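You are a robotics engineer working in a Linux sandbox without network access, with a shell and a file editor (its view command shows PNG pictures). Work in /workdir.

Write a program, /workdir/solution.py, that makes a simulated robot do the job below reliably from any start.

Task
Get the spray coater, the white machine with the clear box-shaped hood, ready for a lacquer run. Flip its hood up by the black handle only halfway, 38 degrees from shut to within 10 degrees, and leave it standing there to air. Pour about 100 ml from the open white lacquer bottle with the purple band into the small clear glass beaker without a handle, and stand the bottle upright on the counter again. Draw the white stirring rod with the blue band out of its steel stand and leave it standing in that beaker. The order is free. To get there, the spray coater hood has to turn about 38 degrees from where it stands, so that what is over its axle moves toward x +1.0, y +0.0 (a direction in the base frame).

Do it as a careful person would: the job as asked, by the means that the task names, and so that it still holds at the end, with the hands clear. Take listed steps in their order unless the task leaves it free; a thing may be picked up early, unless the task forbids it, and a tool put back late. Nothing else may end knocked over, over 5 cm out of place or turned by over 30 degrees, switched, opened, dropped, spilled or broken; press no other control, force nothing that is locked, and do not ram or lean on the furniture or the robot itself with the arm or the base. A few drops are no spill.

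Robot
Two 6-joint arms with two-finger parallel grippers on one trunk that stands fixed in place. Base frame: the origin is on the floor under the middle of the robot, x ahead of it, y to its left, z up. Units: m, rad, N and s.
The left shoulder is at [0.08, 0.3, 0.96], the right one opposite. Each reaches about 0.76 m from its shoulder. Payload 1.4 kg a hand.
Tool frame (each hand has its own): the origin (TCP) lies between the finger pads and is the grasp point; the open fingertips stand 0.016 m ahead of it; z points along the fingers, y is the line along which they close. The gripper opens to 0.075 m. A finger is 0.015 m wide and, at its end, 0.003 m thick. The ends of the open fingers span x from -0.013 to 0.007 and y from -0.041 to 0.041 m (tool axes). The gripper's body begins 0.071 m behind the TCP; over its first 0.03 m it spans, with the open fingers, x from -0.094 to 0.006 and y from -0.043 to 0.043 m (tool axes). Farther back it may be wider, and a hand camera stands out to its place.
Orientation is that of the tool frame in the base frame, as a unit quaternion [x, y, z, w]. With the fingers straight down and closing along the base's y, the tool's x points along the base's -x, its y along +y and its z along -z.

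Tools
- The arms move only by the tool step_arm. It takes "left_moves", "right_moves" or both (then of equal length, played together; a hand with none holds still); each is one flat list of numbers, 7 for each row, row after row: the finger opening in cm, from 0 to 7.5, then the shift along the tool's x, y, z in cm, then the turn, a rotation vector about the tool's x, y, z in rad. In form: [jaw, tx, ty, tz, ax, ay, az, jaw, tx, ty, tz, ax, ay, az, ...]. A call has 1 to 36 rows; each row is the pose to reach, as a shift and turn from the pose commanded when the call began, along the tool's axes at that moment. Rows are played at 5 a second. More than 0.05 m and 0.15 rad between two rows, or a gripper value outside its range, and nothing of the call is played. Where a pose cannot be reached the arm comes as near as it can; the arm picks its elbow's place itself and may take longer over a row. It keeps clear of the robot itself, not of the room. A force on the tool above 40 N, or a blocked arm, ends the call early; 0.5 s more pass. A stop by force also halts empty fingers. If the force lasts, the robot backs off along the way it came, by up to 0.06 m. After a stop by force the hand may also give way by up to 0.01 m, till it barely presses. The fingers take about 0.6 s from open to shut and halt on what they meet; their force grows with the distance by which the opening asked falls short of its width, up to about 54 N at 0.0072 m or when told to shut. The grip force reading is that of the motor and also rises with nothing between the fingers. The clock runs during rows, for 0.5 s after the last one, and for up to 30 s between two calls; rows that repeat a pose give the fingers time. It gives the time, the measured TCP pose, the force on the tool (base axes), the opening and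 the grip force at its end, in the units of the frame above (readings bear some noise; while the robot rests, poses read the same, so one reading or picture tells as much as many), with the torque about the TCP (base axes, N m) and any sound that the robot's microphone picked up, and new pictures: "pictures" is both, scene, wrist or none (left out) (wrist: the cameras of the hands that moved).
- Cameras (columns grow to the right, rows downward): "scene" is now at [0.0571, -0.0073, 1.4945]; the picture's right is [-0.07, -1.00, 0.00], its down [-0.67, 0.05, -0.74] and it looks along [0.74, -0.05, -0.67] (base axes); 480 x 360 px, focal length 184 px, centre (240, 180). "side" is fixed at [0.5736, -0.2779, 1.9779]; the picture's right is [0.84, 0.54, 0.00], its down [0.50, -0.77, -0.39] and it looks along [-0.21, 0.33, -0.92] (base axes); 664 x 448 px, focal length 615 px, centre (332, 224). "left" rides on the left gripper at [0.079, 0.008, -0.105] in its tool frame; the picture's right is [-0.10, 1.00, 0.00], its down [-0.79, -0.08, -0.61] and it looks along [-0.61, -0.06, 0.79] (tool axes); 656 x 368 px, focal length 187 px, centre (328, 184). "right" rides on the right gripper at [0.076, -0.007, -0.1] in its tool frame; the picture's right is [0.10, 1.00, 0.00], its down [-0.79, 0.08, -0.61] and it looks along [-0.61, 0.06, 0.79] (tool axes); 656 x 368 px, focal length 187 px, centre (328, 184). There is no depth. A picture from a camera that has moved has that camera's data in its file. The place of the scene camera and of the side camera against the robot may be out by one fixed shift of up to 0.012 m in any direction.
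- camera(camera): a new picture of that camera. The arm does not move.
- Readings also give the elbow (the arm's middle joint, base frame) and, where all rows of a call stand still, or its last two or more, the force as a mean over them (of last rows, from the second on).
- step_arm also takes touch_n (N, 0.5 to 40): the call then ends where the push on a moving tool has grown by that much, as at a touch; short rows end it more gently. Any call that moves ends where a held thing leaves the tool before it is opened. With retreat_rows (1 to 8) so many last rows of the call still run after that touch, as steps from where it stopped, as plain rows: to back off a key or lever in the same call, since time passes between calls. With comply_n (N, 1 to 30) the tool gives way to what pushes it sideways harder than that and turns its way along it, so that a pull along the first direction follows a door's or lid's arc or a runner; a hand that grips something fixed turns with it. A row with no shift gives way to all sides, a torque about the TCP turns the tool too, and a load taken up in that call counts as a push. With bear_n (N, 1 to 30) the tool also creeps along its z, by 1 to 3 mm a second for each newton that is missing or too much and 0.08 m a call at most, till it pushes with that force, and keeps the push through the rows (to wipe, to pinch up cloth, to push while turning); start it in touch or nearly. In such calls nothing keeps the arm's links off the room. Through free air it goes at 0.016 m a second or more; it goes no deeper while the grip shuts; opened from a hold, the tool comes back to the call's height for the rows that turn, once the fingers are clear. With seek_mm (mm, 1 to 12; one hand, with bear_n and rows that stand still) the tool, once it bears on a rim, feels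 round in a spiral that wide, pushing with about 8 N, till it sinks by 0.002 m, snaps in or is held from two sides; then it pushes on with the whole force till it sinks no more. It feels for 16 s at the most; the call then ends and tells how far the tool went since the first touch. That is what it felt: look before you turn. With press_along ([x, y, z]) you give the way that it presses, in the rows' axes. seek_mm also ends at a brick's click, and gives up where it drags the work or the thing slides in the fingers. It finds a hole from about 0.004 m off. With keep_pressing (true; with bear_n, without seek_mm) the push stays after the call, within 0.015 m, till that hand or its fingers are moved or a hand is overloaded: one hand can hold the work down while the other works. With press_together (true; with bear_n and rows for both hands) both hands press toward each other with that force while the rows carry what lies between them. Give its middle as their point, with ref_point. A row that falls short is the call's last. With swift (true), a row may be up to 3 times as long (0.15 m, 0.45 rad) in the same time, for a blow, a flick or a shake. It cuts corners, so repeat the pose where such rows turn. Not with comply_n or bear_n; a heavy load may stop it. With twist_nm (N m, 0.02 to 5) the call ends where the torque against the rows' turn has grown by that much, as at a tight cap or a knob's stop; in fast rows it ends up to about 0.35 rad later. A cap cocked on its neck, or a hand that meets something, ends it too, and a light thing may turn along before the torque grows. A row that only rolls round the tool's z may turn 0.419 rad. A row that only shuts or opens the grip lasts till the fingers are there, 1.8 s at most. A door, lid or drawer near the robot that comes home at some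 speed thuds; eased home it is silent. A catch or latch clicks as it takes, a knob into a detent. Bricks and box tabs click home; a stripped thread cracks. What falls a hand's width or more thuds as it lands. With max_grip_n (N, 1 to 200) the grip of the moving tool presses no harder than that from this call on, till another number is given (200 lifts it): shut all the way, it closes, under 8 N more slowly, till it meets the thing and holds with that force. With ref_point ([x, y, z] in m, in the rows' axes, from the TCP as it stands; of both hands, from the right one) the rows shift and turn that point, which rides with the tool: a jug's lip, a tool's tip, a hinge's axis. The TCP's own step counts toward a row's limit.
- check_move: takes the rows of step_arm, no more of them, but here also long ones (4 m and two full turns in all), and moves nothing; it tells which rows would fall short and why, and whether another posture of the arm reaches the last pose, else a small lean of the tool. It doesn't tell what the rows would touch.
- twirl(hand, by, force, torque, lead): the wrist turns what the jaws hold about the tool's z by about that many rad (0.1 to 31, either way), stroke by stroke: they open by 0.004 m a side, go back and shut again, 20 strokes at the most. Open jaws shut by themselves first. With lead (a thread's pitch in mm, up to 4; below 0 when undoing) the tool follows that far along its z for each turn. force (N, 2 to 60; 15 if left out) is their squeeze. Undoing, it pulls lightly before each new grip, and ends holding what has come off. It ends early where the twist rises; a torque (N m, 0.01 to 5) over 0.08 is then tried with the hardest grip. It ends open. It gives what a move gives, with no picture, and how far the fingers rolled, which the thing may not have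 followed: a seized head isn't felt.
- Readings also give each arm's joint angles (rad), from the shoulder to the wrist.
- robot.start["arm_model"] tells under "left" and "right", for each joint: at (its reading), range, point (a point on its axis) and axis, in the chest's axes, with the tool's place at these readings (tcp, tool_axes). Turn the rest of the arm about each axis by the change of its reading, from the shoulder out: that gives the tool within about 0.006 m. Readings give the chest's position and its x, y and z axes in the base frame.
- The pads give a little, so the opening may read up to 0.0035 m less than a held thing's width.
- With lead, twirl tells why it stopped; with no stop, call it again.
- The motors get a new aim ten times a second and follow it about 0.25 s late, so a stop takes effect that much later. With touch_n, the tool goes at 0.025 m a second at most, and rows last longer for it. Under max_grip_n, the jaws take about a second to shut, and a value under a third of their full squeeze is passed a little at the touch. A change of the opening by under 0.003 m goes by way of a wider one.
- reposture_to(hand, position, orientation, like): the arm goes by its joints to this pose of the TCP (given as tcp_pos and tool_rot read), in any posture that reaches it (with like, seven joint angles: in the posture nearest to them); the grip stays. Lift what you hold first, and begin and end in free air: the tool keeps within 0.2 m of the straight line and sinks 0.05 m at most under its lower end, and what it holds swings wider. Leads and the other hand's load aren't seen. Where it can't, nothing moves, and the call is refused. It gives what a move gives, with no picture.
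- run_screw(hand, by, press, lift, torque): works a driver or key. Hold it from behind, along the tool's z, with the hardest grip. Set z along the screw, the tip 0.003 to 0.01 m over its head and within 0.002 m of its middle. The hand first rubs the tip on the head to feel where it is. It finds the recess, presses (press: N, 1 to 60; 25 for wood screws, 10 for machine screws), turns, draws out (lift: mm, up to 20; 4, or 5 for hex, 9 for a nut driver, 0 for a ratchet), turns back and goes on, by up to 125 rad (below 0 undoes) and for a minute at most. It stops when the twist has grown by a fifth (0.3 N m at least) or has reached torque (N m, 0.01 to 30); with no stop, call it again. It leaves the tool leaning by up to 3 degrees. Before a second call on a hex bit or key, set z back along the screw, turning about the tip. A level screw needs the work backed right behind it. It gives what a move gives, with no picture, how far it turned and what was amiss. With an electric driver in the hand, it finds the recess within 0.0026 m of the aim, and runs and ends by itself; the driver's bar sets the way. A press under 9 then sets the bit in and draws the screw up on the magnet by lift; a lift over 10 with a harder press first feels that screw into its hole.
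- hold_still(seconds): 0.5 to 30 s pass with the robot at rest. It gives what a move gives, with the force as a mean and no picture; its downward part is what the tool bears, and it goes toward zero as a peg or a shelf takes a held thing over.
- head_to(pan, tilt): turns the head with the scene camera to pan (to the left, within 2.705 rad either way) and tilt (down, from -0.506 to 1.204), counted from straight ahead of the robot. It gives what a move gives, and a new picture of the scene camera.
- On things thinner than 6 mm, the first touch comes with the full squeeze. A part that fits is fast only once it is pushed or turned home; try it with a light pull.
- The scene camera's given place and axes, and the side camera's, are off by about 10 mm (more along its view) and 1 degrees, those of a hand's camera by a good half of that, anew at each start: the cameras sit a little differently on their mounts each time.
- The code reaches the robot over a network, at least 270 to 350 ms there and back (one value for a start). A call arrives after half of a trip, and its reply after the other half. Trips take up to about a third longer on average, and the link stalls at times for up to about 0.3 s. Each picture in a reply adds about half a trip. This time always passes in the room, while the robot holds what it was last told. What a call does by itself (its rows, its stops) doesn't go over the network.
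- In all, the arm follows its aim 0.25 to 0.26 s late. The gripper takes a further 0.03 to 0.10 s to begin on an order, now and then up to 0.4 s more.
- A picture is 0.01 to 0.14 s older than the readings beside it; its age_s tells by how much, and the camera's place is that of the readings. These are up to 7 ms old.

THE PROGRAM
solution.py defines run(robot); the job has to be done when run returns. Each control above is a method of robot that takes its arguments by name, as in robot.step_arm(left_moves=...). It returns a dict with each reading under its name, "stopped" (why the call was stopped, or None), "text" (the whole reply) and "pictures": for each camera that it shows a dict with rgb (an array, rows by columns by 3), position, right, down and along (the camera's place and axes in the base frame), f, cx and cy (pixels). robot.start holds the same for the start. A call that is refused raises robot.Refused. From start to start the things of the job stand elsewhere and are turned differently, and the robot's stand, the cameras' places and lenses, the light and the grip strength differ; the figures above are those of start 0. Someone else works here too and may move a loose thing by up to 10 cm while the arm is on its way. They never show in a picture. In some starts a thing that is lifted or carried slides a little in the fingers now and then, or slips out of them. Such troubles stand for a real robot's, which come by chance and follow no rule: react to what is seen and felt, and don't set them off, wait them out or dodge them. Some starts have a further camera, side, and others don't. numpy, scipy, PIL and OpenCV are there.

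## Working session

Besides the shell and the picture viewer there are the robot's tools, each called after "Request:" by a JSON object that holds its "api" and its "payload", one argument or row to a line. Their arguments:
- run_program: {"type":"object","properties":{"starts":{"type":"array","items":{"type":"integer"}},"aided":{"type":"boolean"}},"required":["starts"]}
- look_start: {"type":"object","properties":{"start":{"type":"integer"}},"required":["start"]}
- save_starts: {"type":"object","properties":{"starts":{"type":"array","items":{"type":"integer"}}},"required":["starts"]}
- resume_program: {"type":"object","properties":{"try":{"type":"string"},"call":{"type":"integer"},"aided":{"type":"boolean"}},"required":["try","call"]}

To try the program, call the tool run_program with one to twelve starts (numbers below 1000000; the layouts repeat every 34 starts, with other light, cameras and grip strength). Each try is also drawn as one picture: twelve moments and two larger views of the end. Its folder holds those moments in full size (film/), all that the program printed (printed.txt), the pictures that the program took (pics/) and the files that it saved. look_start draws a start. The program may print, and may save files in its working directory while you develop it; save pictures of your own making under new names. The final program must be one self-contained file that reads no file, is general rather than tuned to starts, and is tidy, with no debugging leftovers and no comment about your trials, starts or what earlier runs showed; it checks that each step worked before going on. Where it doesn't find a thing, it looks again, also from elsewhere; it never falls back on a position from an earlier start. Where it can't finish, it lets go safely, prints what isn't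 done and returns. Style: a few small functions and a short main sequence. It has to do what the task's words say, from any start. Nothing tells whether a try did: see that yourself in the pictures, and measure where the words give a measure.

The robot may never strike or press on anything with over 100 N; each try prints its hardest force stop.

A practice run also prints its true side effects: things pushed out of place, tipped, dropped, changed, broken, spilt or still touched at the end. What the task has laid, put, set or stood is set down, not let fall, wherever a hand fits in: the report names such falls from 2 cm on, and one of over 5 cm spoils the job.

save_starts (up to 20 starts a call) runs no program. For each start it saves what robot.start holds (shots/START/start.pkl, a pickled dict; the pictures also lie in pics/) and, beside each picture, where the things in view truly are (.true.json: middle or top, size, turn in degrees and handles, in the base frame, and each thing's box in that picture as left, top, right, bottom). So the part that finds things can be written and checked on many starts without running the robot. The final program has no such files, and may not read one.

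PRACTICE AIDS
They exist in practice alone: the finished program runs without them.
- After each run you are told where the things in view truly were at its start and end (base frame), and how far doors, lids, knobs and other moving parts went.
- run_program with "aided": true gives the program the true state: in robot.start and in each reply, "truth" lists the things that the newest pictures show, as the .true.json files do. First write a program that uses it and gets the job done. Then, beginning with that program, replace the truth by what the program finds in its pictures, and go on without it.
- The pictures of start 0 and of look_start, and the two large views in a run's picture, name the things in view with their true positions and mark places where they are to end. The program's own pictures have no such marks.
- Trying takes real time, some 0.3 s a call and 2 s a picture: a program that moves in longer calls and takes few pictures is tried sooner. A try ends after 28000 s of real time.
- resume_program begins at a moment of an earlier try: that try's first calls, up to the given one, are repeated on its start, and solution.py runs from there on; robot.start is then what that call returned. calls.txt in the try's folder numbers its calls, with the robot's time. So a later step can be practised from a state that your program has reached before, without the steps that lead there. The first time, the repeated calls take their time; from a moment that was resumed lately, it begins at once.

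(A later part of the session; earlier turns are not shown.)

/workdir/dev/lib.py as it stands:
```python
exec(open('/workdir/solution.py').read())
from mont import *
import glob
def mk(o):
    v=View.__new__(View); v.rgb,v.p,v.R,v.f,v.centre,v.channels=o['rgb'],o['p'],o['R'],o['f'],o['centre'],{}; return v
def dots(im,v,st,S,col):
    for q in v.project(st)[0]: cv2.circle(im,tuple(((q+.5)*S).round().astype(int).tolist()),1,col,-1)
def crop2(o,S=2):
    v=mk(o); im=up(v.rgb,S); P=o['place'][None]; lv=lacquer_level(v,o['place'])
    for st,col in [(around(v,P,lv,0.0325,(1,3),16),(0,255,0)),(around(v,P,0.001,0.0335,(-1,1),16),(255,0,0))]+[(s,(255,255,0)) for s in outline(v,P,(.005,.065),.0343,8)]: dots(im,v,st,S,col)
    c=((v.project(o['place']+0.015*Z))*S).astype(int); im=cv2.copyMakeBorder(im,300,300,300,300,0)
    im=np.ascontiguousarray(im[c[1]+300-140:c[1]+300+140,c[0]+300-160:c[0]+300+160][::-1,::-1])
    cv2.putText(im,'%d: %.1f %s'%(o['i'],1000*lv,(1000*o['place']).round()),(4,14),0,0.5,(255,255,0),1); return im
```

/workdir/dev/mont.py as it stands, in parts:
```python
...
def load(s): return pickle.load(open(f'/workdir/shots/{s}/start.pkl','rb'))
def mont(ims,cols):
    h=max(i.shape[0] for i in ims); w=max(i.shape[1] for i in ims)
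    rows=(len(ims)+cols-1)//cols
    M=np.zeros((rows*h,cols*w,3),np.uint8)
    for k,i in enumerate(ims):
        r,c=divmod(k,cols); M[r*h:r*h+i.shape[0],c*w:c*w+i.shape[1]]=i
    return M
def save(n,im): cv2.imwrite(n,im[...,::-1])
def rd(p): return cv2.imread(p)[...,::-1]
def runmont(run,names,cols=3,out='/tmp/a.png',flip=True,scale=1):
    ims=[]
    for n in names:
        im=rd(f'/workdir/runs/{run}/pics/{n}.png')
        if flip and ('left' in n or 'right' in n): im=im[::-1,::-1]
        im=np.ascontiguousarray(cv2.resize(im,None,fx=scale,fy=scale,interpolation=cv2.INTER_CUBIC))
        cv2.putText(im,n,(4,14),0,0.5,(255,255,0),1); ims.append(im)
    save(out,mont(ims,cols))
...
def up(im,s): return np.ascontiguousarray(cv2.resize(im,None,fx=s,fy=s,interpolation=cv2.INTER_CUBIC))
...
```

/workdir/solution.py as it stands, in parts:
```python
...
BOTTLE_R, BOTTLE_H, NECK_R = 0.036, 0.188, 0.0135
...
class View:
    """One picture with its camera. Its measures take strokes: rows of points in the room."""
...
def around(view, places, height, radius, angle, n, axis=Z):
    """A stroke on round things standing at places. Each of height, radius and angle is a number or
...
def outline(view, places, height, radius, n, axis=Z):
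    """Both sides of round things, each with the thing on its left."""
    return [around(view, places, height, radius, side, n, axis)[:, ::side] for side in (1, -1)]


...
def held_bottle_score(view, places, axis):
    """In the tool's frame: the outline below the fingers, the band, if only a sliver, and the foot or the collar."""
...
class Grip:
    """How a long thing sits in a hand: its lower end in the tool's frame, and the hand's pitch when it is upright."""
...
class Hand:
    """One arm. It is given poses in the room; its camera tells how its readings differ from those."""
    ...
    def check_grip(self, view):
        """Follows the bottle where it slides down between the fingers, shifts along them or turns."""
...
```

```bash
cd /workdir; for r in runs/036_*; do echo "$r: $(cat $r/printed.txt)"; done; ls runs/036_start284233/pics/*.png | xargs -n1 basename | tr '\n' ' '; echo; tr '\n' ';' < runs/036_start284233/calls.txt | sed 's/ s step_arm//g'
```

```text
runs/036_start101399: 
runs/036_start112175: 
runs/036_start213341: 
runs/036_start284233: 
runs/036_start372919: 
runs/036_start467476: 
runs/036_start474210: 
runs/036_start530056: 
runs/036_start532829: 
runs/036_start89353: 
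runs/036_start964608: 
runs/036_start96676: 
000_left.png 000_right.png 000_scene.png 000_side.png 003_scene.png 007_scene.png 008_scene.png 011_left.png 013_left.png 027_scene.png 028_scene.png 031_right.png 034_right.png 044_right.png 093_right.png 100_right.png 102_right.png 105_right.png 107_right.png 109_right.png 112_right.png 114_right.png 116_right.png 118_right.png 121_right.png 122_right.png 123_right.png 125_right.png 126_right.png 129_right.png 130_right.png 132_right.png 133_right.png 136_right.png 138_right.png 159_right.png 170_scene.png 171_scene.png 173_left.png 175_left.png 183_left.png 194_left.png 197_scene.png 
1 1.8;2 3.7;3 5.1 s head_to;4 8.8;5 11.5;6 12.8 s head_to;7 15.8 s head_to;8 22.6;9 23.6;10 26.4;11 27.4;12 29.8;13 32.3;14 39.3;15 45.4;16 51.1;17 52.7;18 56.5;19 61.3;20 62.6 s head_to;21 65.5 s head_to;22 72.5;23 73.5;24 78.1;25 79.1;26 83.3;27 84.9;28 86.8;29 87.8 s reposture_to;30 88.9 s reposture_to;31 90.1;32 91.2 s reposture_to;33 91.5 s camera;34 94.0 s reposture_to;35 95.1 s reposture_to;36 96.2 s reposture_to;37 97.3 s reposture_to;38 98.4 s reposture_to;39 99.5 s reposture_to;40 100.7 s reposture_to;41 101.7 s reposture_to;42 102.9 s reposture_to;43 104.0 s reposture_to;44 105.0 s reposture_to;45 106.1 s reposture_to;46 107.1 s reposture_to;47 108.2 s reposture_to;48 109.3 s reposture_to;49 110.3 s reposture_to;50 111.4 s reposture_to;51 112.5 s reposture_to;52 113.5 s reposture_to;53 114.6 s reposture_to;54 115.6 s reposture_to;55 116.9 s reposture_to;56 118.0 s reposture_to;57 119.0 s reposture_to;58 120.1 s reposture_to;59 121.1 s reposture_to;60 122.2 s reposture_to;61 123.2 s reposture_to;62 124.3 s reposture_to;63 125.4 s reposture_to;64 126.4 s reposture_to;65 127.5 s reposture_to;66 128.5 s reposture_to;67 129.6 s reposture_to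;68 130.7 s reposture_to;69 131.7 s reposture_to;70 132.8 s reposture_to;71 133.8 s reposture_to;72 134.9 s reposture_to;73 136.0 s reposture_to;74 137.4;75 138.4;76 142.1 s reposture_to;77 143.1 s reposture_to;78 144.2 s reposture_to;79 145.3 s reposture_to;80 146.4 s reposture_to;81 146.7 s camera;82 148.4;83 149.5;84 151.3;85 152.3;86 153.8;87 154.9;88 156.6;89 157.6;90 159.3;91 160.3;92 161.9;93 162.9;94 164.5;95 165.5;96 167.2;97 168.2;98 169.8;99 170.9;100 172.4;101 174.0;102 175.5;103 176.5;104 178.2;105 179.8;106 180.8;107 182.3;108 183.8;109 184.8;110 186.4;111 188.0;112 189.0;113 190.4;114 191.5;115 193.6;116 195.2;117 196.3 s reposture_to;118 197.4 s reposture_to;119 198.5 s reposture_to;120 199.5 s reposture_to;121 200.6 s reposture_to;122 201.7 s reposture_to;123 202.7 s reposture_to;124 203.8 s reposture_to;125 204.9 s reposture_to;126 206.9 s reposture_to;127 208.0 s reposture_to;128 209.1 s reposture_to;129 210.2 s reposture_to;130 211.2 s reposture_to;131 216.7;132 217.7 s reposture_to;133 218.1 s camera;134 219.6 s reposture_to;135 220.8;136 222.1;137 224.8;138 225.8;139 227.4;140 229.7;141 234.0;142 235.3 s head_to;143 238.9 s head_to;144 243.1;145 244.2;146 248.2;147 249.2;148 253.1;149 254.9;150 256.4;151 258.0;152 259.9;153 264.8;154 265.8;155 273.2;156 274.2;157 276.1;158 277.9;159 279.1;160 280.2;161 282.2;162 285.1;163 286.5;164 287.5;165 292.8;166 294.2 s head_to;
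```

View /workdir/runs/036_start284233/film.png

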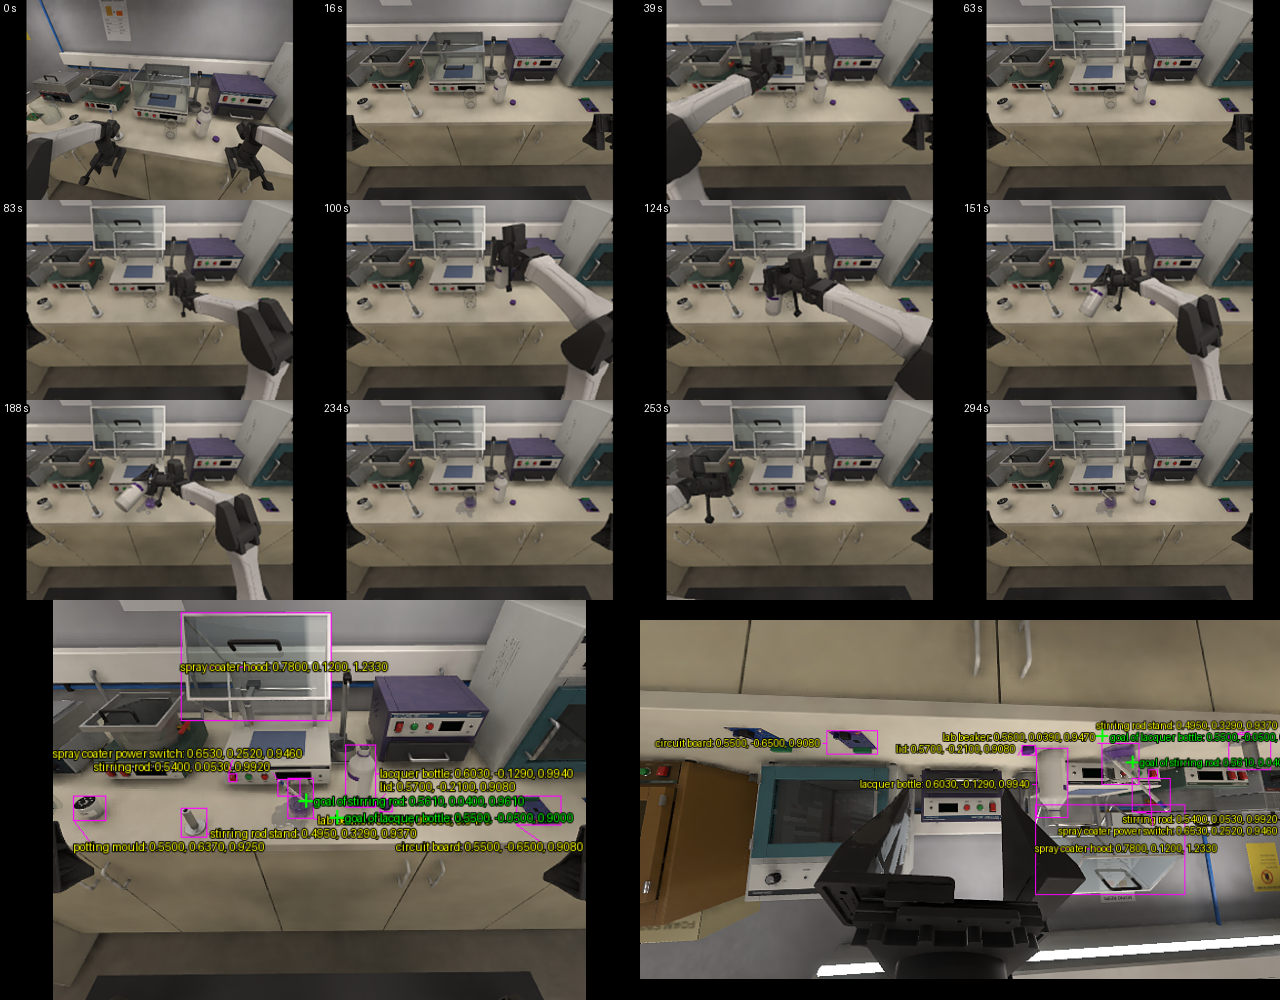

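```bash
cd /workdir/dev; python - <<'EOF'
from mont import *
import json
run='036_start284233'
names='044 093 100 102 105 107 109 112 114 116 118 121 122 123 125 126 129 130 132 133 136 138 159'.split()
for n in names:
    c=json.load(open(f'/workdir/runs/{run}/pics/{n}_right.json')); print(n,c['position'],c['right'],c['down'],c['along'])
runmont(run,[n+'_right' for n in ['044','093','100','102','112','116','118','121','123','126','133','138']],3,flip=False)
EOF
```

```text
044 [0.4732, -0.1314, 1.0021] [-0.0322, 0.9985, -0.0444] [-0.3536, 0.0303, 0.9349] [0.9349, 0.0457, 0.3521]
093 [0.381, 0.0095, 1.0503] [-0.4904, 0.3876, 0.7806] [0.3209, -0.7525, 0.5751] [0.8103, 0.5325, 0.2447]
100 [0.4101, 0.0083, 1.0591] [-0.4545, 0.3555, 0.8167] [0.4438, -0.7047, 0.5537] [0.7723, 0.6141, 0.1624]
102 [0.4102, 0.005, 1.061] [-0.4259, 0.343, 0.8372] [0.4802, -0.6986, 0.5304] [0.7668, 0.628, 0.1328]
105 [0.4114, 0.0037, 1.0631] [-0.3898, 0.33, 0.8597] [0.5019, -0.7066, 0.4988] [0.7721, 0.6259, 0.1098]
107 [0.4124, 0.0045, 1.0668] [-0.3755, 0.3043, 0.8754] [0.5088, -0.7218, 0.4693] [0.7747, 0.6216, 0.1162]
109 [0.4111, 0.0018, 1.0647] [-0.3402, 0.292, 0.8939] [0.5264, -0.7284, 0.4384] [0.7792, 0.6198, 0.094]
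112 [0.4097, 0.0012, 1.0645] [-0.3094, 0.2614, 0.9142] [0.5476, -0.737, 0.3961] [0.7774, 0.6232, 0.0849]
114 [0.4097, -0.0002, 1.0674] [-0.2821, 0.2424, 0.9282] [0.5585, -0.7452, 0.3643] [0.7801, 0.6212, 0.0748]
116 [0.4088, -0.0011, 1.0683] [-0.2517, 0.2269, 0.9408] [0.577, -0.7452, 0.3341] [0.7769, 0.627, 0.0567]
118 [0.4077, -0.0011, 1.0697] [-0.2158, 0.2129, 0.9529] [0.5963, -0.7441, 0.3013] [0.7731, 0.6333, 0.0337]
121 [0.4103, -0.0012, 1.078] [-0.1974, 0.1717, 0.9652] [0.5989, -0.7583, 0.2574] [0.7761, 0.6289, 0.0469]
122 [0.4104, -0.0013, 1.078] [-0.1973, 0.1716, 0.9652] [0.5989, -0.7584, 0.2573] [0.7762, 0.6289, 0.0469]
123 [0.4105, -0.0013, 1.078] [-0.1973, 0.1716, 0.9652] [0.5988, -0.7584, 0.2573] [0.7762, 0.6288, 0.047]
125 [0.4109, -0.0007, 1.0806] [-0.1944, 0.1567, 0.9683] [0.5976, -0.7639, 0.2436] [0.7779, 0.6259, 0.0549]
126 [0.4109, -0.0008, 1.0805] [-0.1942, 0.1568, 0.9684] [0.5976, -0.7639, 0.2435] [0.7779, 0.6259, 0.0546]
129 [0.4101, -0.0016, 1.083] [-0.1811, 0.1479, 0.9722] [0.6062, -0.7617, 0.2288] [0.7744, 0.6308, 0.0484]
130 [0.4101, -0.0016, 1.0829] [-0.1811, 0.1479, 0.9722] [0.6062, -0.7618, 0.2288] [0.7744, 0.6308, 0.0483]
132 [0.4104, -0.0011, 1.0854] [-0.1728, 0.1368, 0.9754] [0.6071, -0.765, 0.2149] [0.7756, 0.6293, 0.0491]
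133 [0.4105, -0.0012, 1.0853] [-0.1726, 0.1369, 0.9754] [0.6071, -0.765, 0.2148] [0.7756, 0.6293, 0.0489]
136 [0.4106, -0.0007, 1.0872] [-0.1671, 0.1284, 0.9775] [0.6071, -0.7678, 0.2045] [0.7769, 0.6276, 0.0504]
138 [0.4102, -0.0003, 1.0887] [-0.1578, 0.12, 0.9802] [0.6078, -0.7705, 0.1922] [0.7783, 0.626, 0.0487]
159 [0.4764, -0.1308, 1.0451] [-0.0255, 0.9996, 0.0074] [-0.3378, -0.0156, 0.9411] [0.9408, 0.0214, 0.3381]
```

View /tmp/a.png

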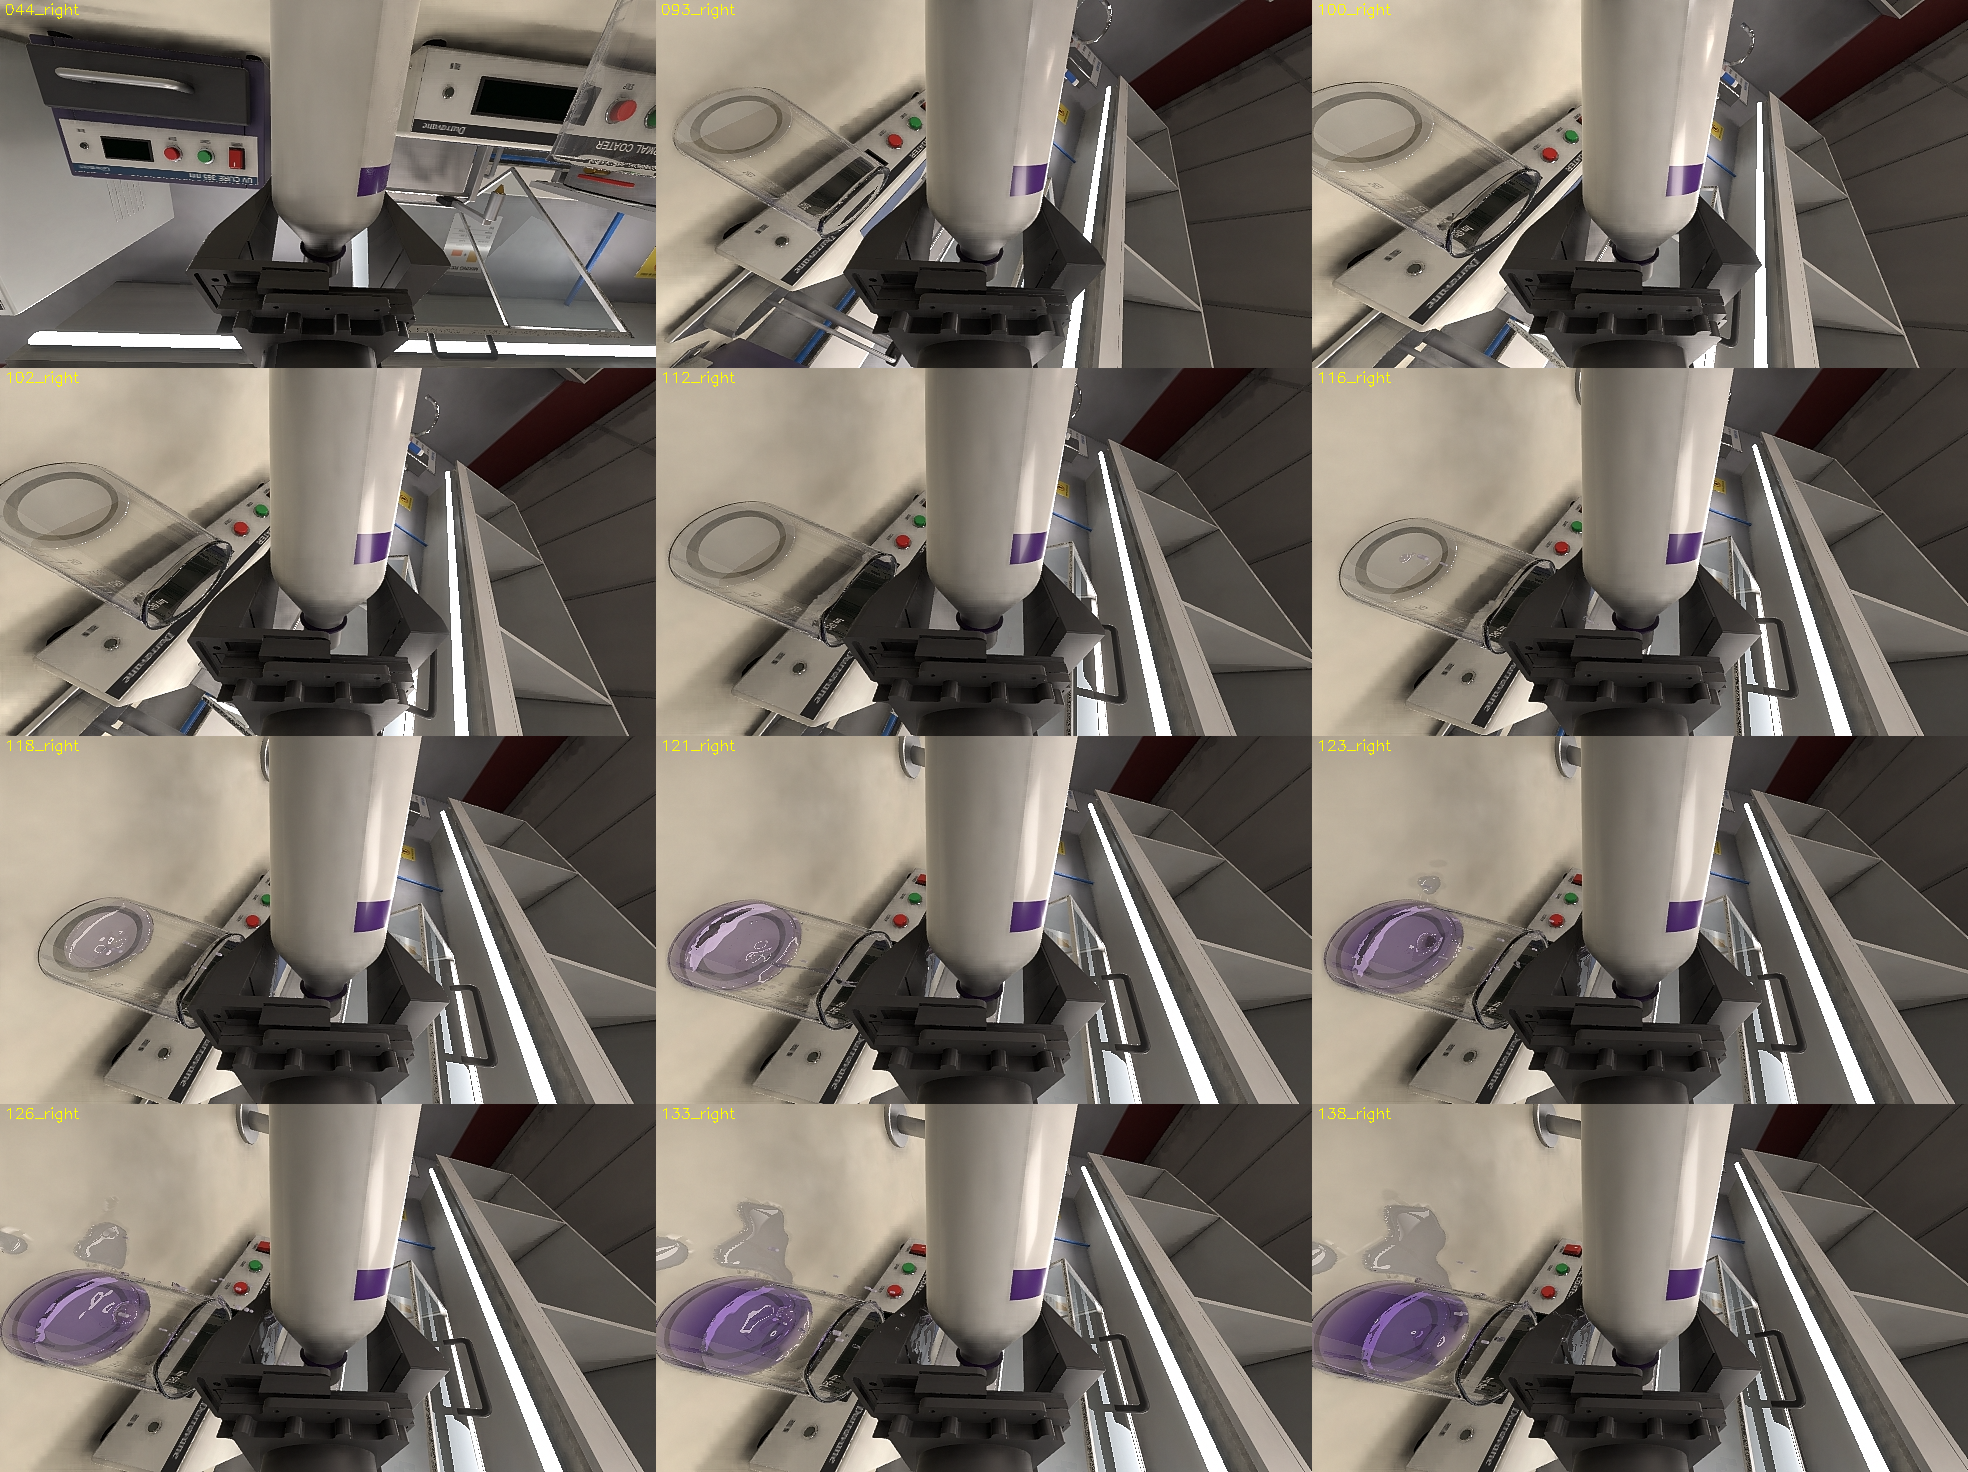

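```bash
cd /workdir/dev; python - <<'EOF'
from mont import *
run='036_start284233'
ims=[]
for n in ['116','118','121','122','123','125','126','129','130','132','133','138']:
    im=rd(f'/workdir/runs/{run}/pics/{n}_right.png')[150:310,130:360]
    im=(255*(im/255.)**0.6).astype(np.uint8)
    im=up(im,2.8); cv2.putText(im,n,(4,14),0,0.5,(255,0,0),1); ims.append(im)
save('/tmp/a.png',mont(ims,3))
import os
print(os.listdir(f'/workdir/runs/{run}/film'))
EOF
```

```text
['05_100s.png', '02_39s.png', '09_234s.png', '06_124s.png', '01_16s.png', '11_294s.png', '07_151s.png', '03_63s.png', '00_0s.png', '04_83s.png', '08_188s.png', '10_253s.png']
```

View /tmp/a.png

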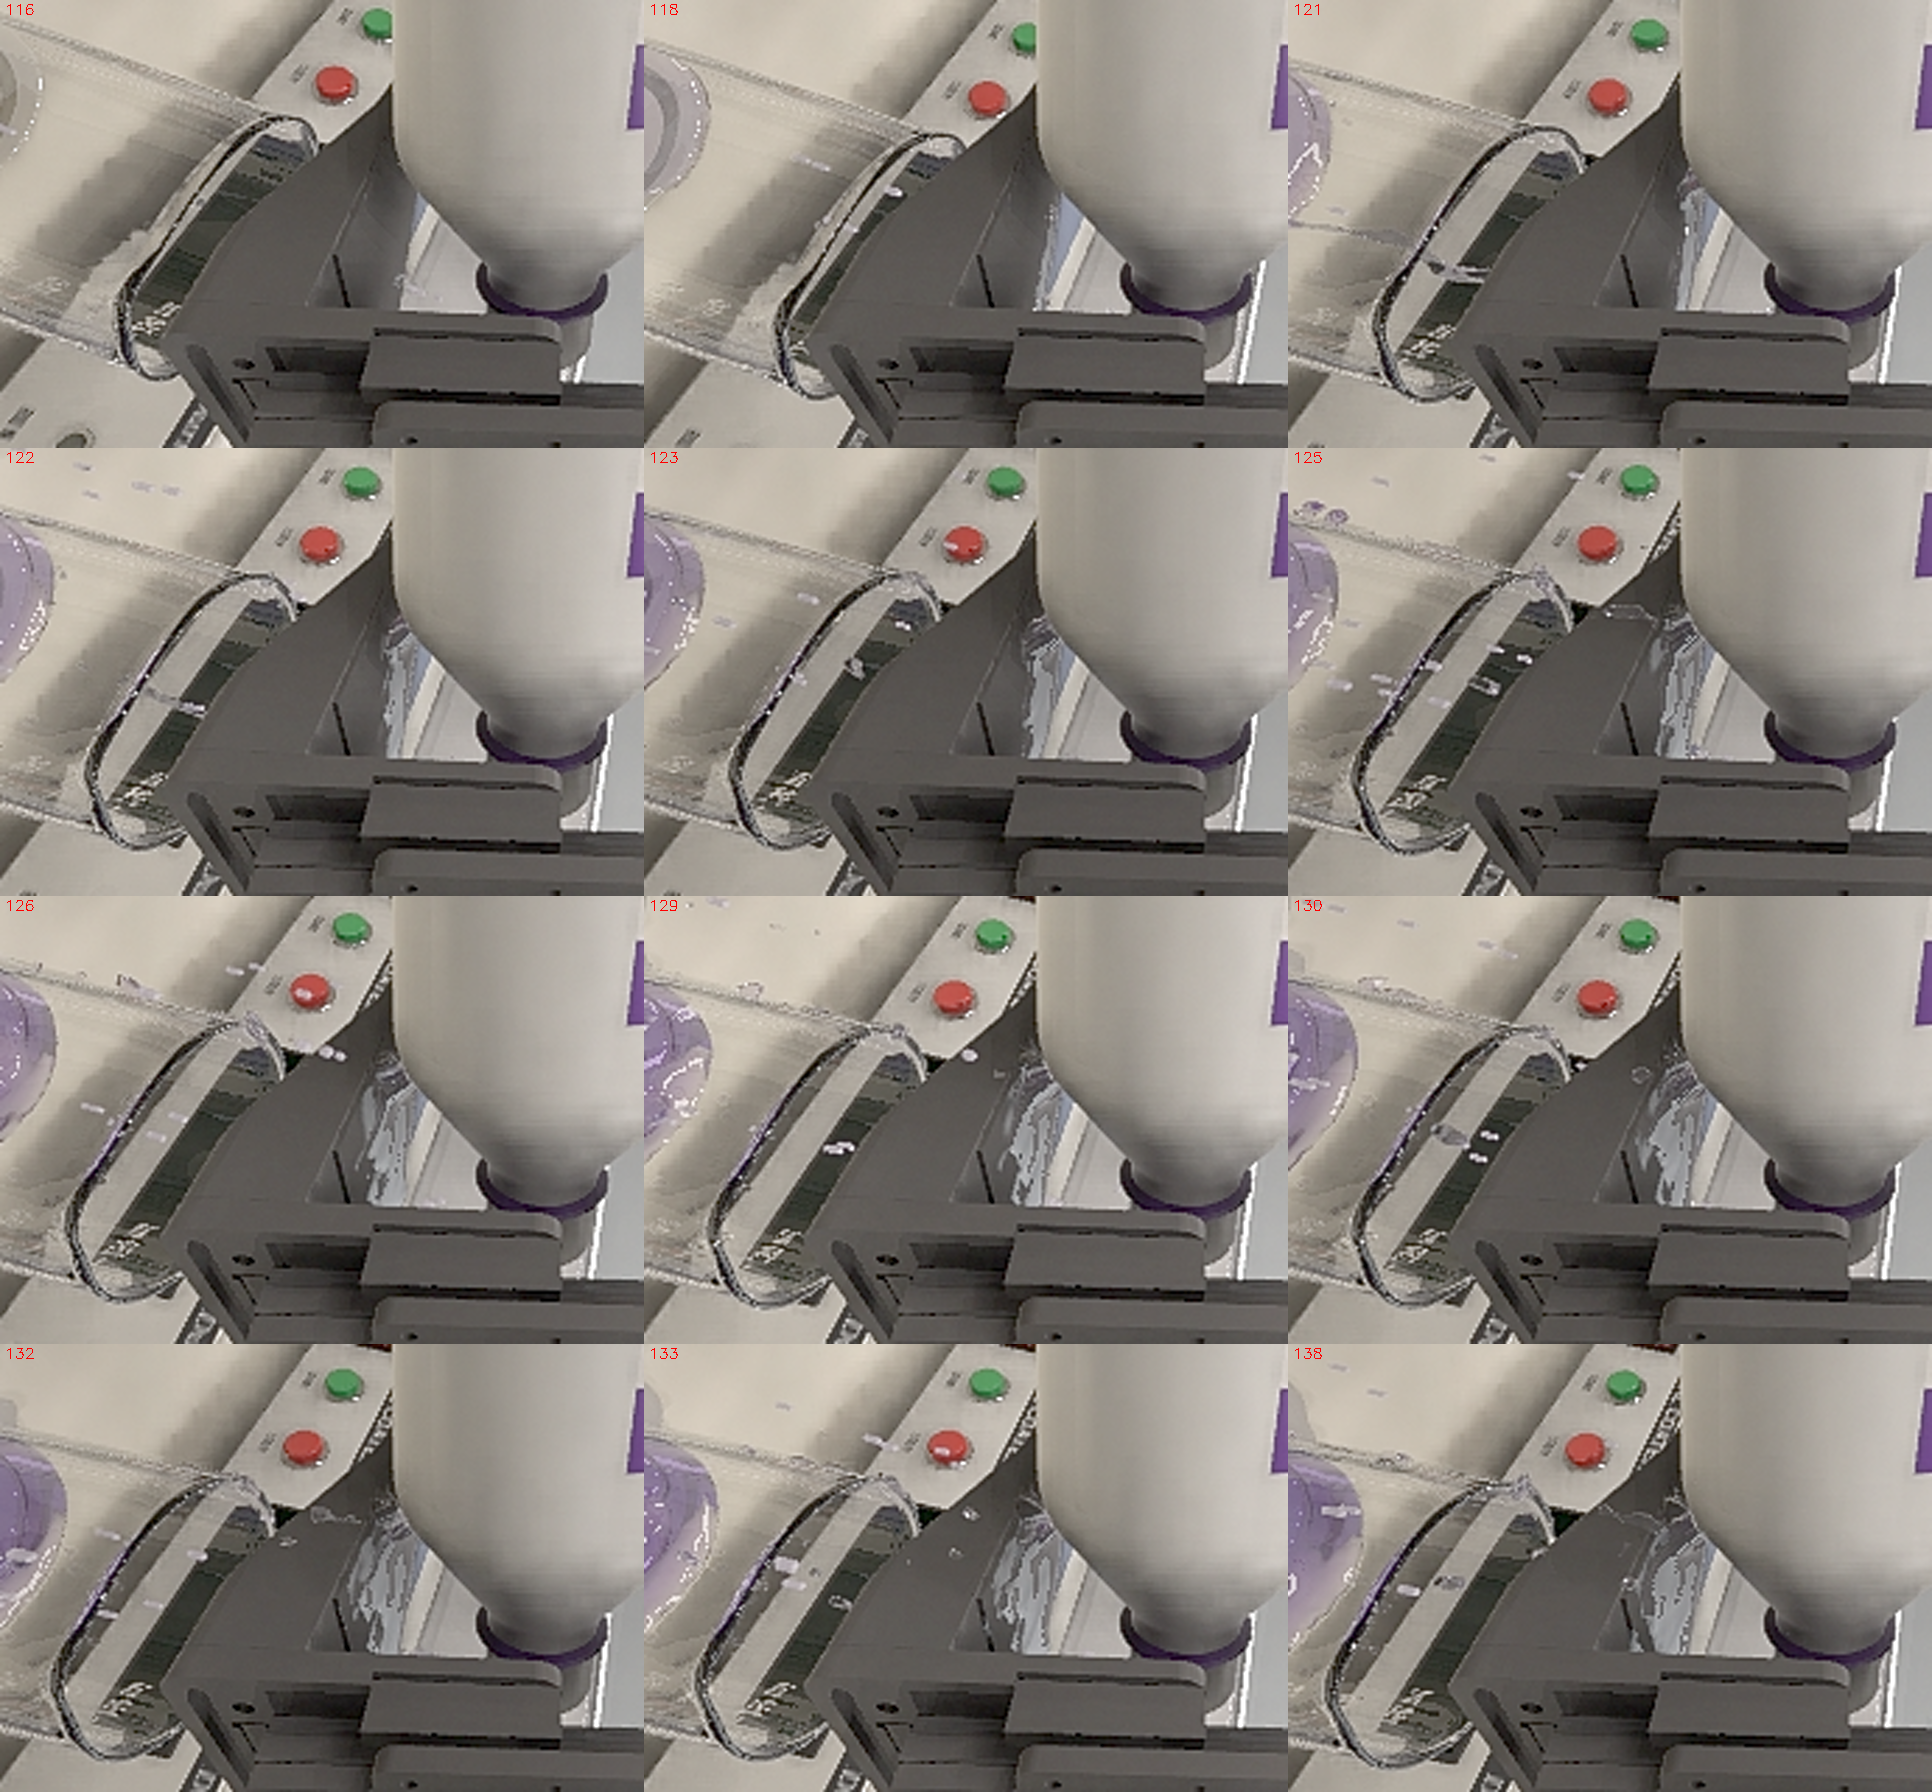

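```bash
cd /workdir/dev; ls; cat build.sh; ls /workdir/shots | wc -l; ls /workdir/runs | sed 's/_.*//' | uniq -c | tr '\n' ';'
```

```text
base.py
build.sh
cap
cap2.py
cap3.py
cap4.py
cap5.py
capf
caph
capl
capr
devfail.py
devfake.py
devlate.py
devlog.py
e1.py
e2.py
e3.py
e4.py
fake.py
h1.py
h2.py
h3.py
h4.py
h5.py
h6.py
h7.py
h8.py
hs.py
kin.py
lab.py
lib.py
mk.sh
mont.py
ns.py
p1.py
p2.py
p3.py
p4.py
per.py
pl.py
pt.py
r1.py
r2.py
replay.py
s
s_016
s_017
s_021
s_028
s_030
s_032
s_034
st.sh
starts.txt
sub.py
summ.py
t1.py
t10.py
t100.py
t101.py
t102.py
t103.py
t104.py
t105.py
t106.py
t107.py
t108.py
t11.py
t2.py
t20.py
t21.py
t22.py
t23.py
t24.py
t25.py
t26.py
t27.py
t28.py
t29.py
t3.py
t30.py
t31.py
t32.py
t33.py
t34.py
t35.py
t36.py
t37.py
t38.py
t39.py
t4.py
t40.py
t41.py
t42.py
t43.py
t44.py
t45.py
t46.py
t47.py
t48.py
t5.py
t50.py
t51.py
t52.py
t53.py
t54.py
t55.py
t56.py
t57.py
t58.py
t59.py
t6.py
t60.py
t61.py
t62.py
t63.py
t64.py
t65.py
t66.py
t67.py
t68.py
t69.py
t7.py
t70.py
t71.py
t72.py
t73.py
t8.py
t80.py
t81.py
t82.py
t83.py
t84.py
t85.py
t86.py
t87.py
t88.py
t89.py
t9.py
t90.py
t91.py
t92.py
t93.py
t94.py
t95.py
vis.py
wp.py
x1.py
x2.py
x3.py
#!/bin/bash
cd /workdir/dev
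if [ "$1" = final ]; then cat s/*.py | grep -v '#DEV' | sed 's/#FINAL //' > ../solution.py; else cat s/*.py devlog.py $1 > ../solution.py; fi
python3 -m py_compile ../solution.py && wc -l ../solution.py
40
      1 003;      1 004;      1 005;     12 006;      1 007;      1 008;      1 009;      2 010;      1 011;      1 012;      3 013;      3 014;      1 015;      6 016;      4 017;      6 018;      4 019;      6 020;      6 021;      1 022;      1 023;      1 024;      6 025;      2 026;      1 027;      6 028;     12 029;     12 030;      1 031;      3 032;     10 033;      4 034;     12 035;     12 036;
```

```bash
cd /workdir/dev; python - <<'EOF'
from mont import *
run='036_start284233'
runmont(run,['031_right','034_right','044_right','159_right'],2,flip=True,scale=1.3)
EOF
cat /workdir/runs/036_start284233/pics/000_right.json; ls /workdir/runs/036_start284233/pics | grep -v -e png -e json
```

```text
{"position": [0.3183, -0.3062, 0.989], "right": [-0.1053, 0.9945, 0.0072], "down": [0.779, 0.078, 0.6222], "along": [0.6181, 0.0712, -0.7829], "f": 187.4, "cx": 328.0, "cy": 184.0, "age_s": 0.034}
```

View /tmp/a.png

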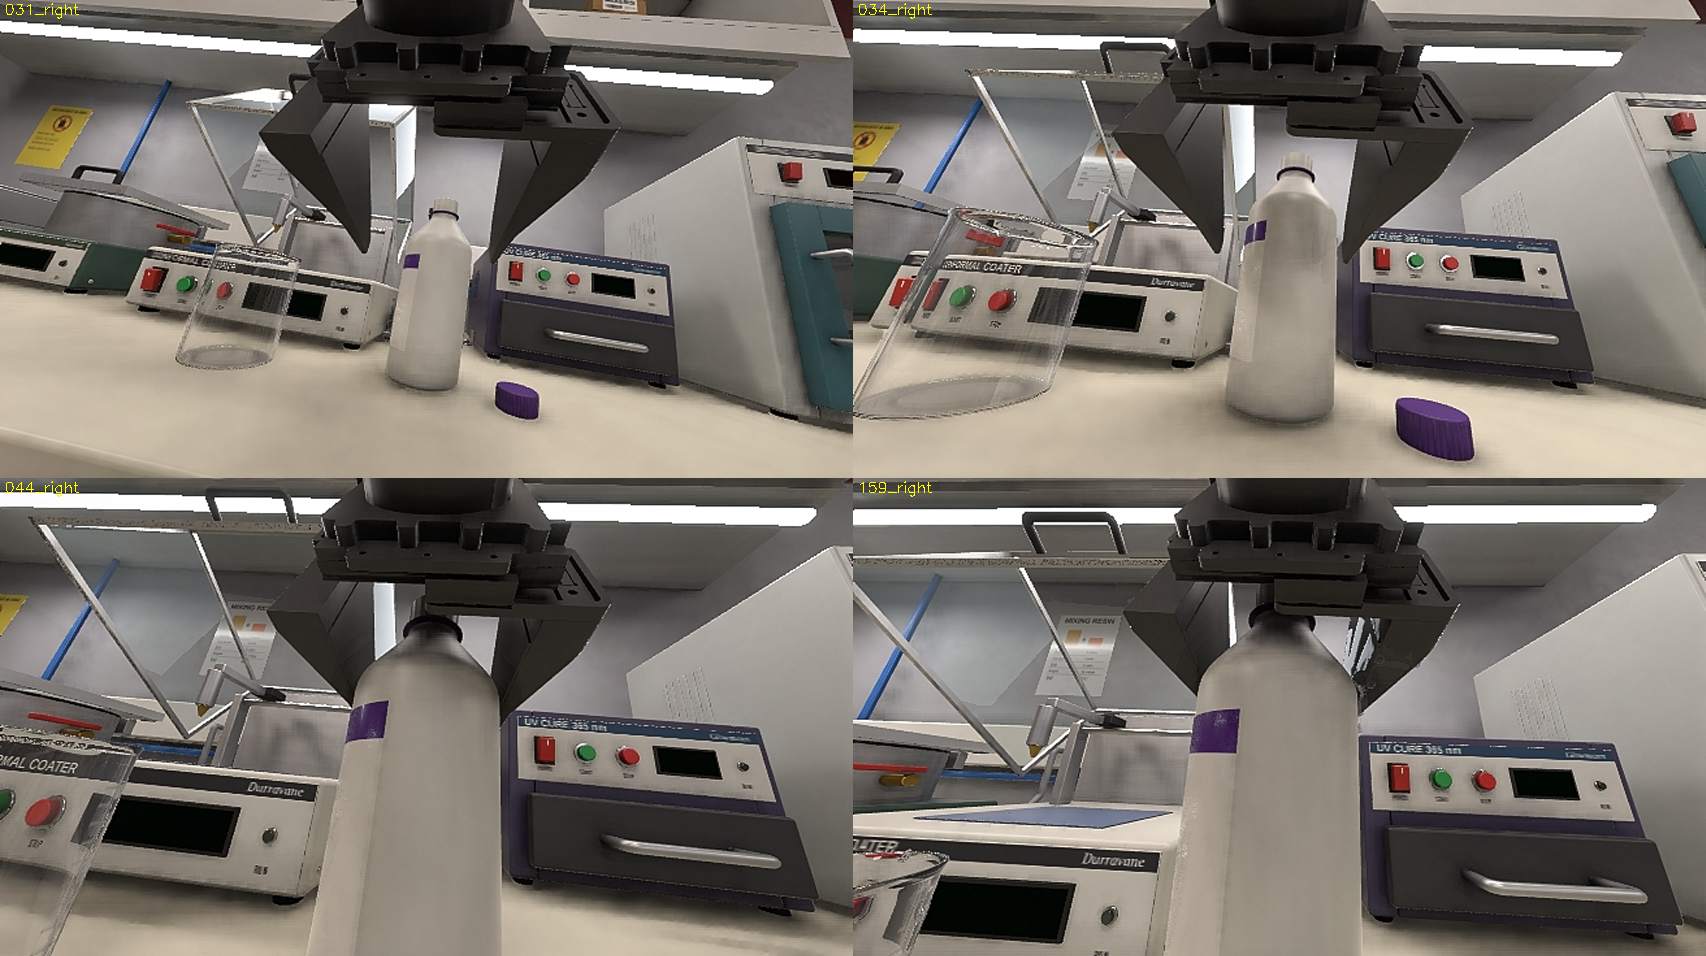

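Request:
{"api": "save_starts", "payload": {
  "starts": [284233]
}}

```text
shots/284233: start.pkl, pics/000_scene.true.json, pics/000_right.true.json, pics/000_left.true.json, pics/000_side.true.json
```

```bash
cd /workdir/dev; cat devlog.py; echo ------; cat devfail.py | head -60; echo ------; cat replay.py | head -50; echo -----; ls s; grep -n DEV s/*.py | head -40; cat t108.py | head -60
```

```text
import pickle, sys, time, traceback
np.set_printoptions(precision=1, suppress=True, linewidth=200)
NOTES, LOG = [], []
def where():
    f = sys._getframe(2); names = []
    while f and f.f_code.co_name != 'run':
        if f.f_code.co_name not in ('play', 'call', '<lambda>', 'advance', 'send', 'by_rows', 'by_joints'): names.append(f.f_code.co_name)
        f = f.f_back
    return '/'.join(names[::-1])
def note(*a): NOTES.append('      ' + ' '.join(str(x) for x in a))
def trace(h, r):
    NOTES.append('%3d t%.0f %s %s p%s lag%s sag%s op%.1f %s' % (len(LOG), r['t'], where() + ('*' if h.robot.last == 'reposture_to' else ''), h.side[0], (1000 * h.p).round().astype(int), (1000 * h.lag[0]).round().astype(int), np.degrees(rotvec(h.lag[1])), 1000 * h.opening,
        (r['stopped'] or '') + ''.join(l for l in r['text'].split('\n') if 'as far as' in l or 'sound' in l or 'heard' in l)))
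class Logged:
    def __init__(s, robot):
        s.robot = robot; s.start = robot.start; s.Refused = robot.Refused; LOG.append(('start', robot.start)); s.t0 = time.process_time()
    def __getattr__(s, n):
        def call(**k):
            try: r = getattr(s.robot, n)(**k)
            except Exception: s.dump(); raise
            s.last = n; LOG.append((where(), r)); return r
        return call
    def dump(s):
        pickle.dump(LOG, open('log.pkl', 'wb')); open('notes.txt', 'w').write('\n'.join(NOTES) + '\ncpu %.0f\n' % (time.process_time() - s.t0))
------


def dip_rod(bench, hand):
    raise Trouble("test")
def pour_lacquer(bench):
    """skip"""
def raise_hood(bench):
    """skip"""
------
# replays a run's own program on its log; keeps the views given to lacquer_level
import sys,os,pickle,copy
from mont import loadlog
class Done(BaseException): pass
class Rep:
    Refused=KeyError
    def __init__(s,L): s.L=L; s.start=L[0][1]; s.i=0
    def __getattr__(s,n):
        def call(**k):
            s.i+=1
            if s.i>=len(s.L): raise Done
            return s.L[s.i][1]
        return call
def replay(run,hook,src=None):
    G={'__name__':'sol'}; exec(open(src or f'/workdir/runs/{run}/solution.py').read(),G)
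    r=Rep(loadlog(run)); G['Logged'].dump=lambda s:None; hook(G,r)
    try: G['run'](r)
    except Done: pass
    return G
if __name__=='__main__':
    for run in sys.argv[1:]:
        out=[]
        def hook(G,r):
            f=G['lacquer_level']
            def g(v,place):
                lv=f(v,place); out.append(dict(i=r.i+1,rgb=v.rgb,p=v.p.copy(),R=v.R.copy(),f=v.f,centre=v.centre,place=place.copy(),lv=lv)); return lv
            G['lacquer_level']=g
            def stop(*a): raise Done
            G['put_bottle']=stop
        replay(run,hook); pickle.dump(out,open(f'cap/{run}.pkl','wb')); print(run,[round(1000*o['lv'],1) for o in out],flush=True)
-----
a_geo.py
b_view.py
c_models.py
d_plan.py
e_hand.py
f_steps.py
s/d_plan.py:108:    if purpose: note("plan", purpose, [getattr(o, "side", getattr(o, "pitch", o)) for o in option if not isinstance(o, (list, tuple))], "room", round(1000 * room.min()))  #DEV
s/e_hand.py:52:            note("REFUSED", refusal)  #DEV
s/e_hand.py:72:            trace(self, reply)  #DEV
s/e_hand.py:90:            trace(self, reply)  #DEV
s/e_hand.py:163:        note("look", self.side, "shift", 1000 * self.shift, "twist", np.degrees(rotvec(self.twist)))  #DEV
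s/e_hand.py:178:        note("held", round(float(score), 2), 1000 * placed(fit[None])[0][0], (grip.pitch + np.degrees(10 * fit[2])).round(1))  #DEV
s/e_hand.py:222:        note("coater", round(float(score), 2))  #DEV
s/e_hand.py:248:            note("spot hood", round(float(score), 2), angle.round(1))  #DEV
s/e_hand.py:256:            note("spot", name, round(float(score), 2), 1000 * place)  #DEV
s/e_hand.py:268:        note("find", name, round(float(score), 2), 1000 * (place - expected))  #DEV
s/f_steps.py:43:        note("hood", bench.hood.round(1), "aim", angles[-1].round(1), "drag", drag)  #DEV
s/f_steps.py:148:            note("tilt", round(tilt, 1), "level", round(1000 * (bench.level + rise), 1))  #DEV
s/f_steps.py:237:    view = hand.look()  #DEV
s/f_steps.py:238:    bench.find("beaker", view, sights=FROM_ABOVE)  #DEV
s/f_steps.py:239:    note("LEVEL", round(1000 * lacquer_level(view, bench.places["beaker"]), 1))  #DEV
s/f_steps.py:270:        note("leaning", round(float(score), 2), 1000 * _)  #DEV
s/f_steps.py:306:            note("TROUBLE", trouble)  #DEV
s/f_steps.py:323:    robot = Logged(robot)  #DEV
s/f_steps.py:334:    robot.dump()  #DEV
import pickle,numpy as np
from scipy.spatial.transform import Rotation as Ro
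A=[a for a in pickle.load(open('/tmp/all.pkl','rb')) if a['run']=='030_start228391']
D={a['i']:((a['p']+a['lag']).round(4).tolist(),(Ro.from_rotvec(a['sag'])*Ro.from_matrix(a['R'])).as_quat().round(5).tolist()) for a in A}
aims=[(i,D[i]) for i in (19,20,21,23,25,27,29,31,34,36,37,38,39,40,18,16)]
open('/workdir/solution.py','w').write('''
import numpy as np
from scipy.spatial.transform import Rotation as Ro
AIMS=%r
def run(robot):
    r=robot.start
    def show(tag,r,t,p):
        print(tag,'dt %%.2f'%%(r['t']-t),'lag',(1000*(np.array(p)-r['left_tcp_pos'])).round(),r['stopped'],'|',r['text'].split('stops so far')[-1][:200].replace(chr(10),' '))
    for i,(p,q) in AIMS:
        t=r['t']
        try: r=robot.reposture_to(hand='left',position=p,orientation=q,like=r['left_joint angles'])
        except robot.Refused as e: print(i,'refused',e); continue
        show(i,r,t,p)
        if i==36:
            t=r['t']; c=robot.camera(camera='left'); print(sorted(c),c['text'][:300], c['pictures']['left'].keys())
            for k in range(3):
                q=(Ro.from_quat(q)*Ro.from_rotvec([0,0,0.007])).as_quat().tolist(); t=r['t']; R0=Ro.from_quat(r['left_tool_rot'])
                r=robot.reposture_to(hand='left',position=p,orientation=q,like=r['left_joint angles']); show('tiny',r,t,p); print((R0.inv()*Ro.from_quat(r['left_tool_rot'])).as_rotvec().round(4))
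''' % aims)
```

```bash
cd /workdir/dev; cp /workdir/solution.py /workdir/dev/final_036.py; cat > u1.py <<'EOF'
from lib import *
import json,os,sys
from types import SimpleNamespace as NS
def pic(p):
    c=json.load(open(p[:-4]+'.json')); c['rgb']=np.ascontiguousarray(rd(p)); return c
st=load(284233); hand=Hand(NS(robot=NS(start=st)),'right')
print('camera',hand.camera[0])
run='/workdir/runs/036_start284233/pics/'
ims=[]
for g0 in ((0.08,20),(0.105,9)):
  hand.grip=grip=Grip('bottle',*g0,0.072)
  for n in '044 093 100 102 112 121 133 159'.split():
    v=View(pic(run+n+'_right.png')); v.p,v.R=hand.camera
    hand.check_grip(v)
    lip=grip.foot+BOTTLE_H*grip.axis
    print(g0,n,'foot',(1000*grip.foot).round(1),'pitch %.1f'%grip.pitch,'height %.1f'%(-1000*grip.foot@grip.axis),'mouth',(1000*lip).round(1),'score %.2f'%held_bottle_score(v,grip.foot[None],grip.axis)[0])
    if n in('044','121'):
        im=up(v.rgb,2); P=grip.foot[None]
        for s in outline(v,P,(0.0,0.13),BOTTLE_R,14,grip.axis)+[around(v,P,h,r,(-1,1),14,grip.axis) for h,r in((0.1045,BOTTLE_R),(0.117,BOTTLE_R),(0.1716,0.0148),(0.188,0.0135))]: dots(im,v,s,2,(0,255,0))
        ims.append(im[:,300:1000])
save('/tmp/a.png',mont(ims,2))
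EOF
python u1.py
```

```text
camera [ 0.08406032 -0.00740619 -0.10769103]
(0.08, 20) 044 foot [121.5   0.   23. ] pitch 14.5 height 123.4 mouth [-60.5   0.  -24. ] score 0.42
(0.08, 20) 093 foot [127.4   0.   29.8] pitch 20.5 height 129.8 mouth [-48.7   0.  -36. ] score 0.57
(0.08, 20) 100 foot [126.9   0.   30.6] pitch 20.9 height 129.5 mouth [-48.8   0.  -36.3] score 0.59
(0.08, 20) 102 foot [126.8   0.   30.7] pitch 20.8 height 129.5 mouth [-48.9   0.  -36.1] score 0.60
(0.08, 20) 112 foot [127.    0.   30.7] pitch 20.6 height 129.7 mouth [-48.9   0.  -35.5] score 0.56
(0.08, 20) 121 foot [126.7   0.   31.6] pitch 21.1 height 129.6 mouth [-48.7   0.  -35.9] score 0.57
(0.08, 20) 133 foot [126.6   0.   31. ] pitch 20.8 height 129.4 mouth [-49.1   0.  -35.8] score 0.61
(0.08, 20) 159 foot [130.7   0.   29.9] pitch 24.4 height 131.4 mouth [-40.5   0.  -47.7] score 0.40
(0.105, 9) 044 foot [125.2   0.   32.5] pitch 20.2 height 128.7 mouth [-51.2   0.  -32.6] score 0.60
(0.105, 9) 093 foot [127.3   0.   29.9] pitch 20.5 height 129.7 mouth [-48.8   0.  -36. ] score 0.57
(0.105, 9) 100 foot [127.    0.   30.6] pitch 20.9 height 129.6 mouth [-48.6   0.  -36.4] score 0.59
(0.105, 9) 102 foot [127.    0.   30.4] pitch 20.7 height 129.6 mouth [-48.9   0.  -35.9] score 0.60
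(0.105, 9) 112 foot [127.3   0.   30.5] pitch 20.5 height 129.9 mouth [-48.7   0.  -35.5] score 0.56
(0.105, 9) 121 foot [126.6   0.   31.7] pitch 21.0 height 129.5 mouth [-48.9   0.  -35.8] score 0.57
(0.105, 9) 133 foot [126.8   0.   30.8] pitch 20.7 height 129.5 mouth [-49.1   0.  -35.7] score 0.61
(0.105, 9) 159 foot [130.6   0.   30. ] pitch 24.4 height 131.3 mouth [-40.6   0.  -47.7] score 0.40
```

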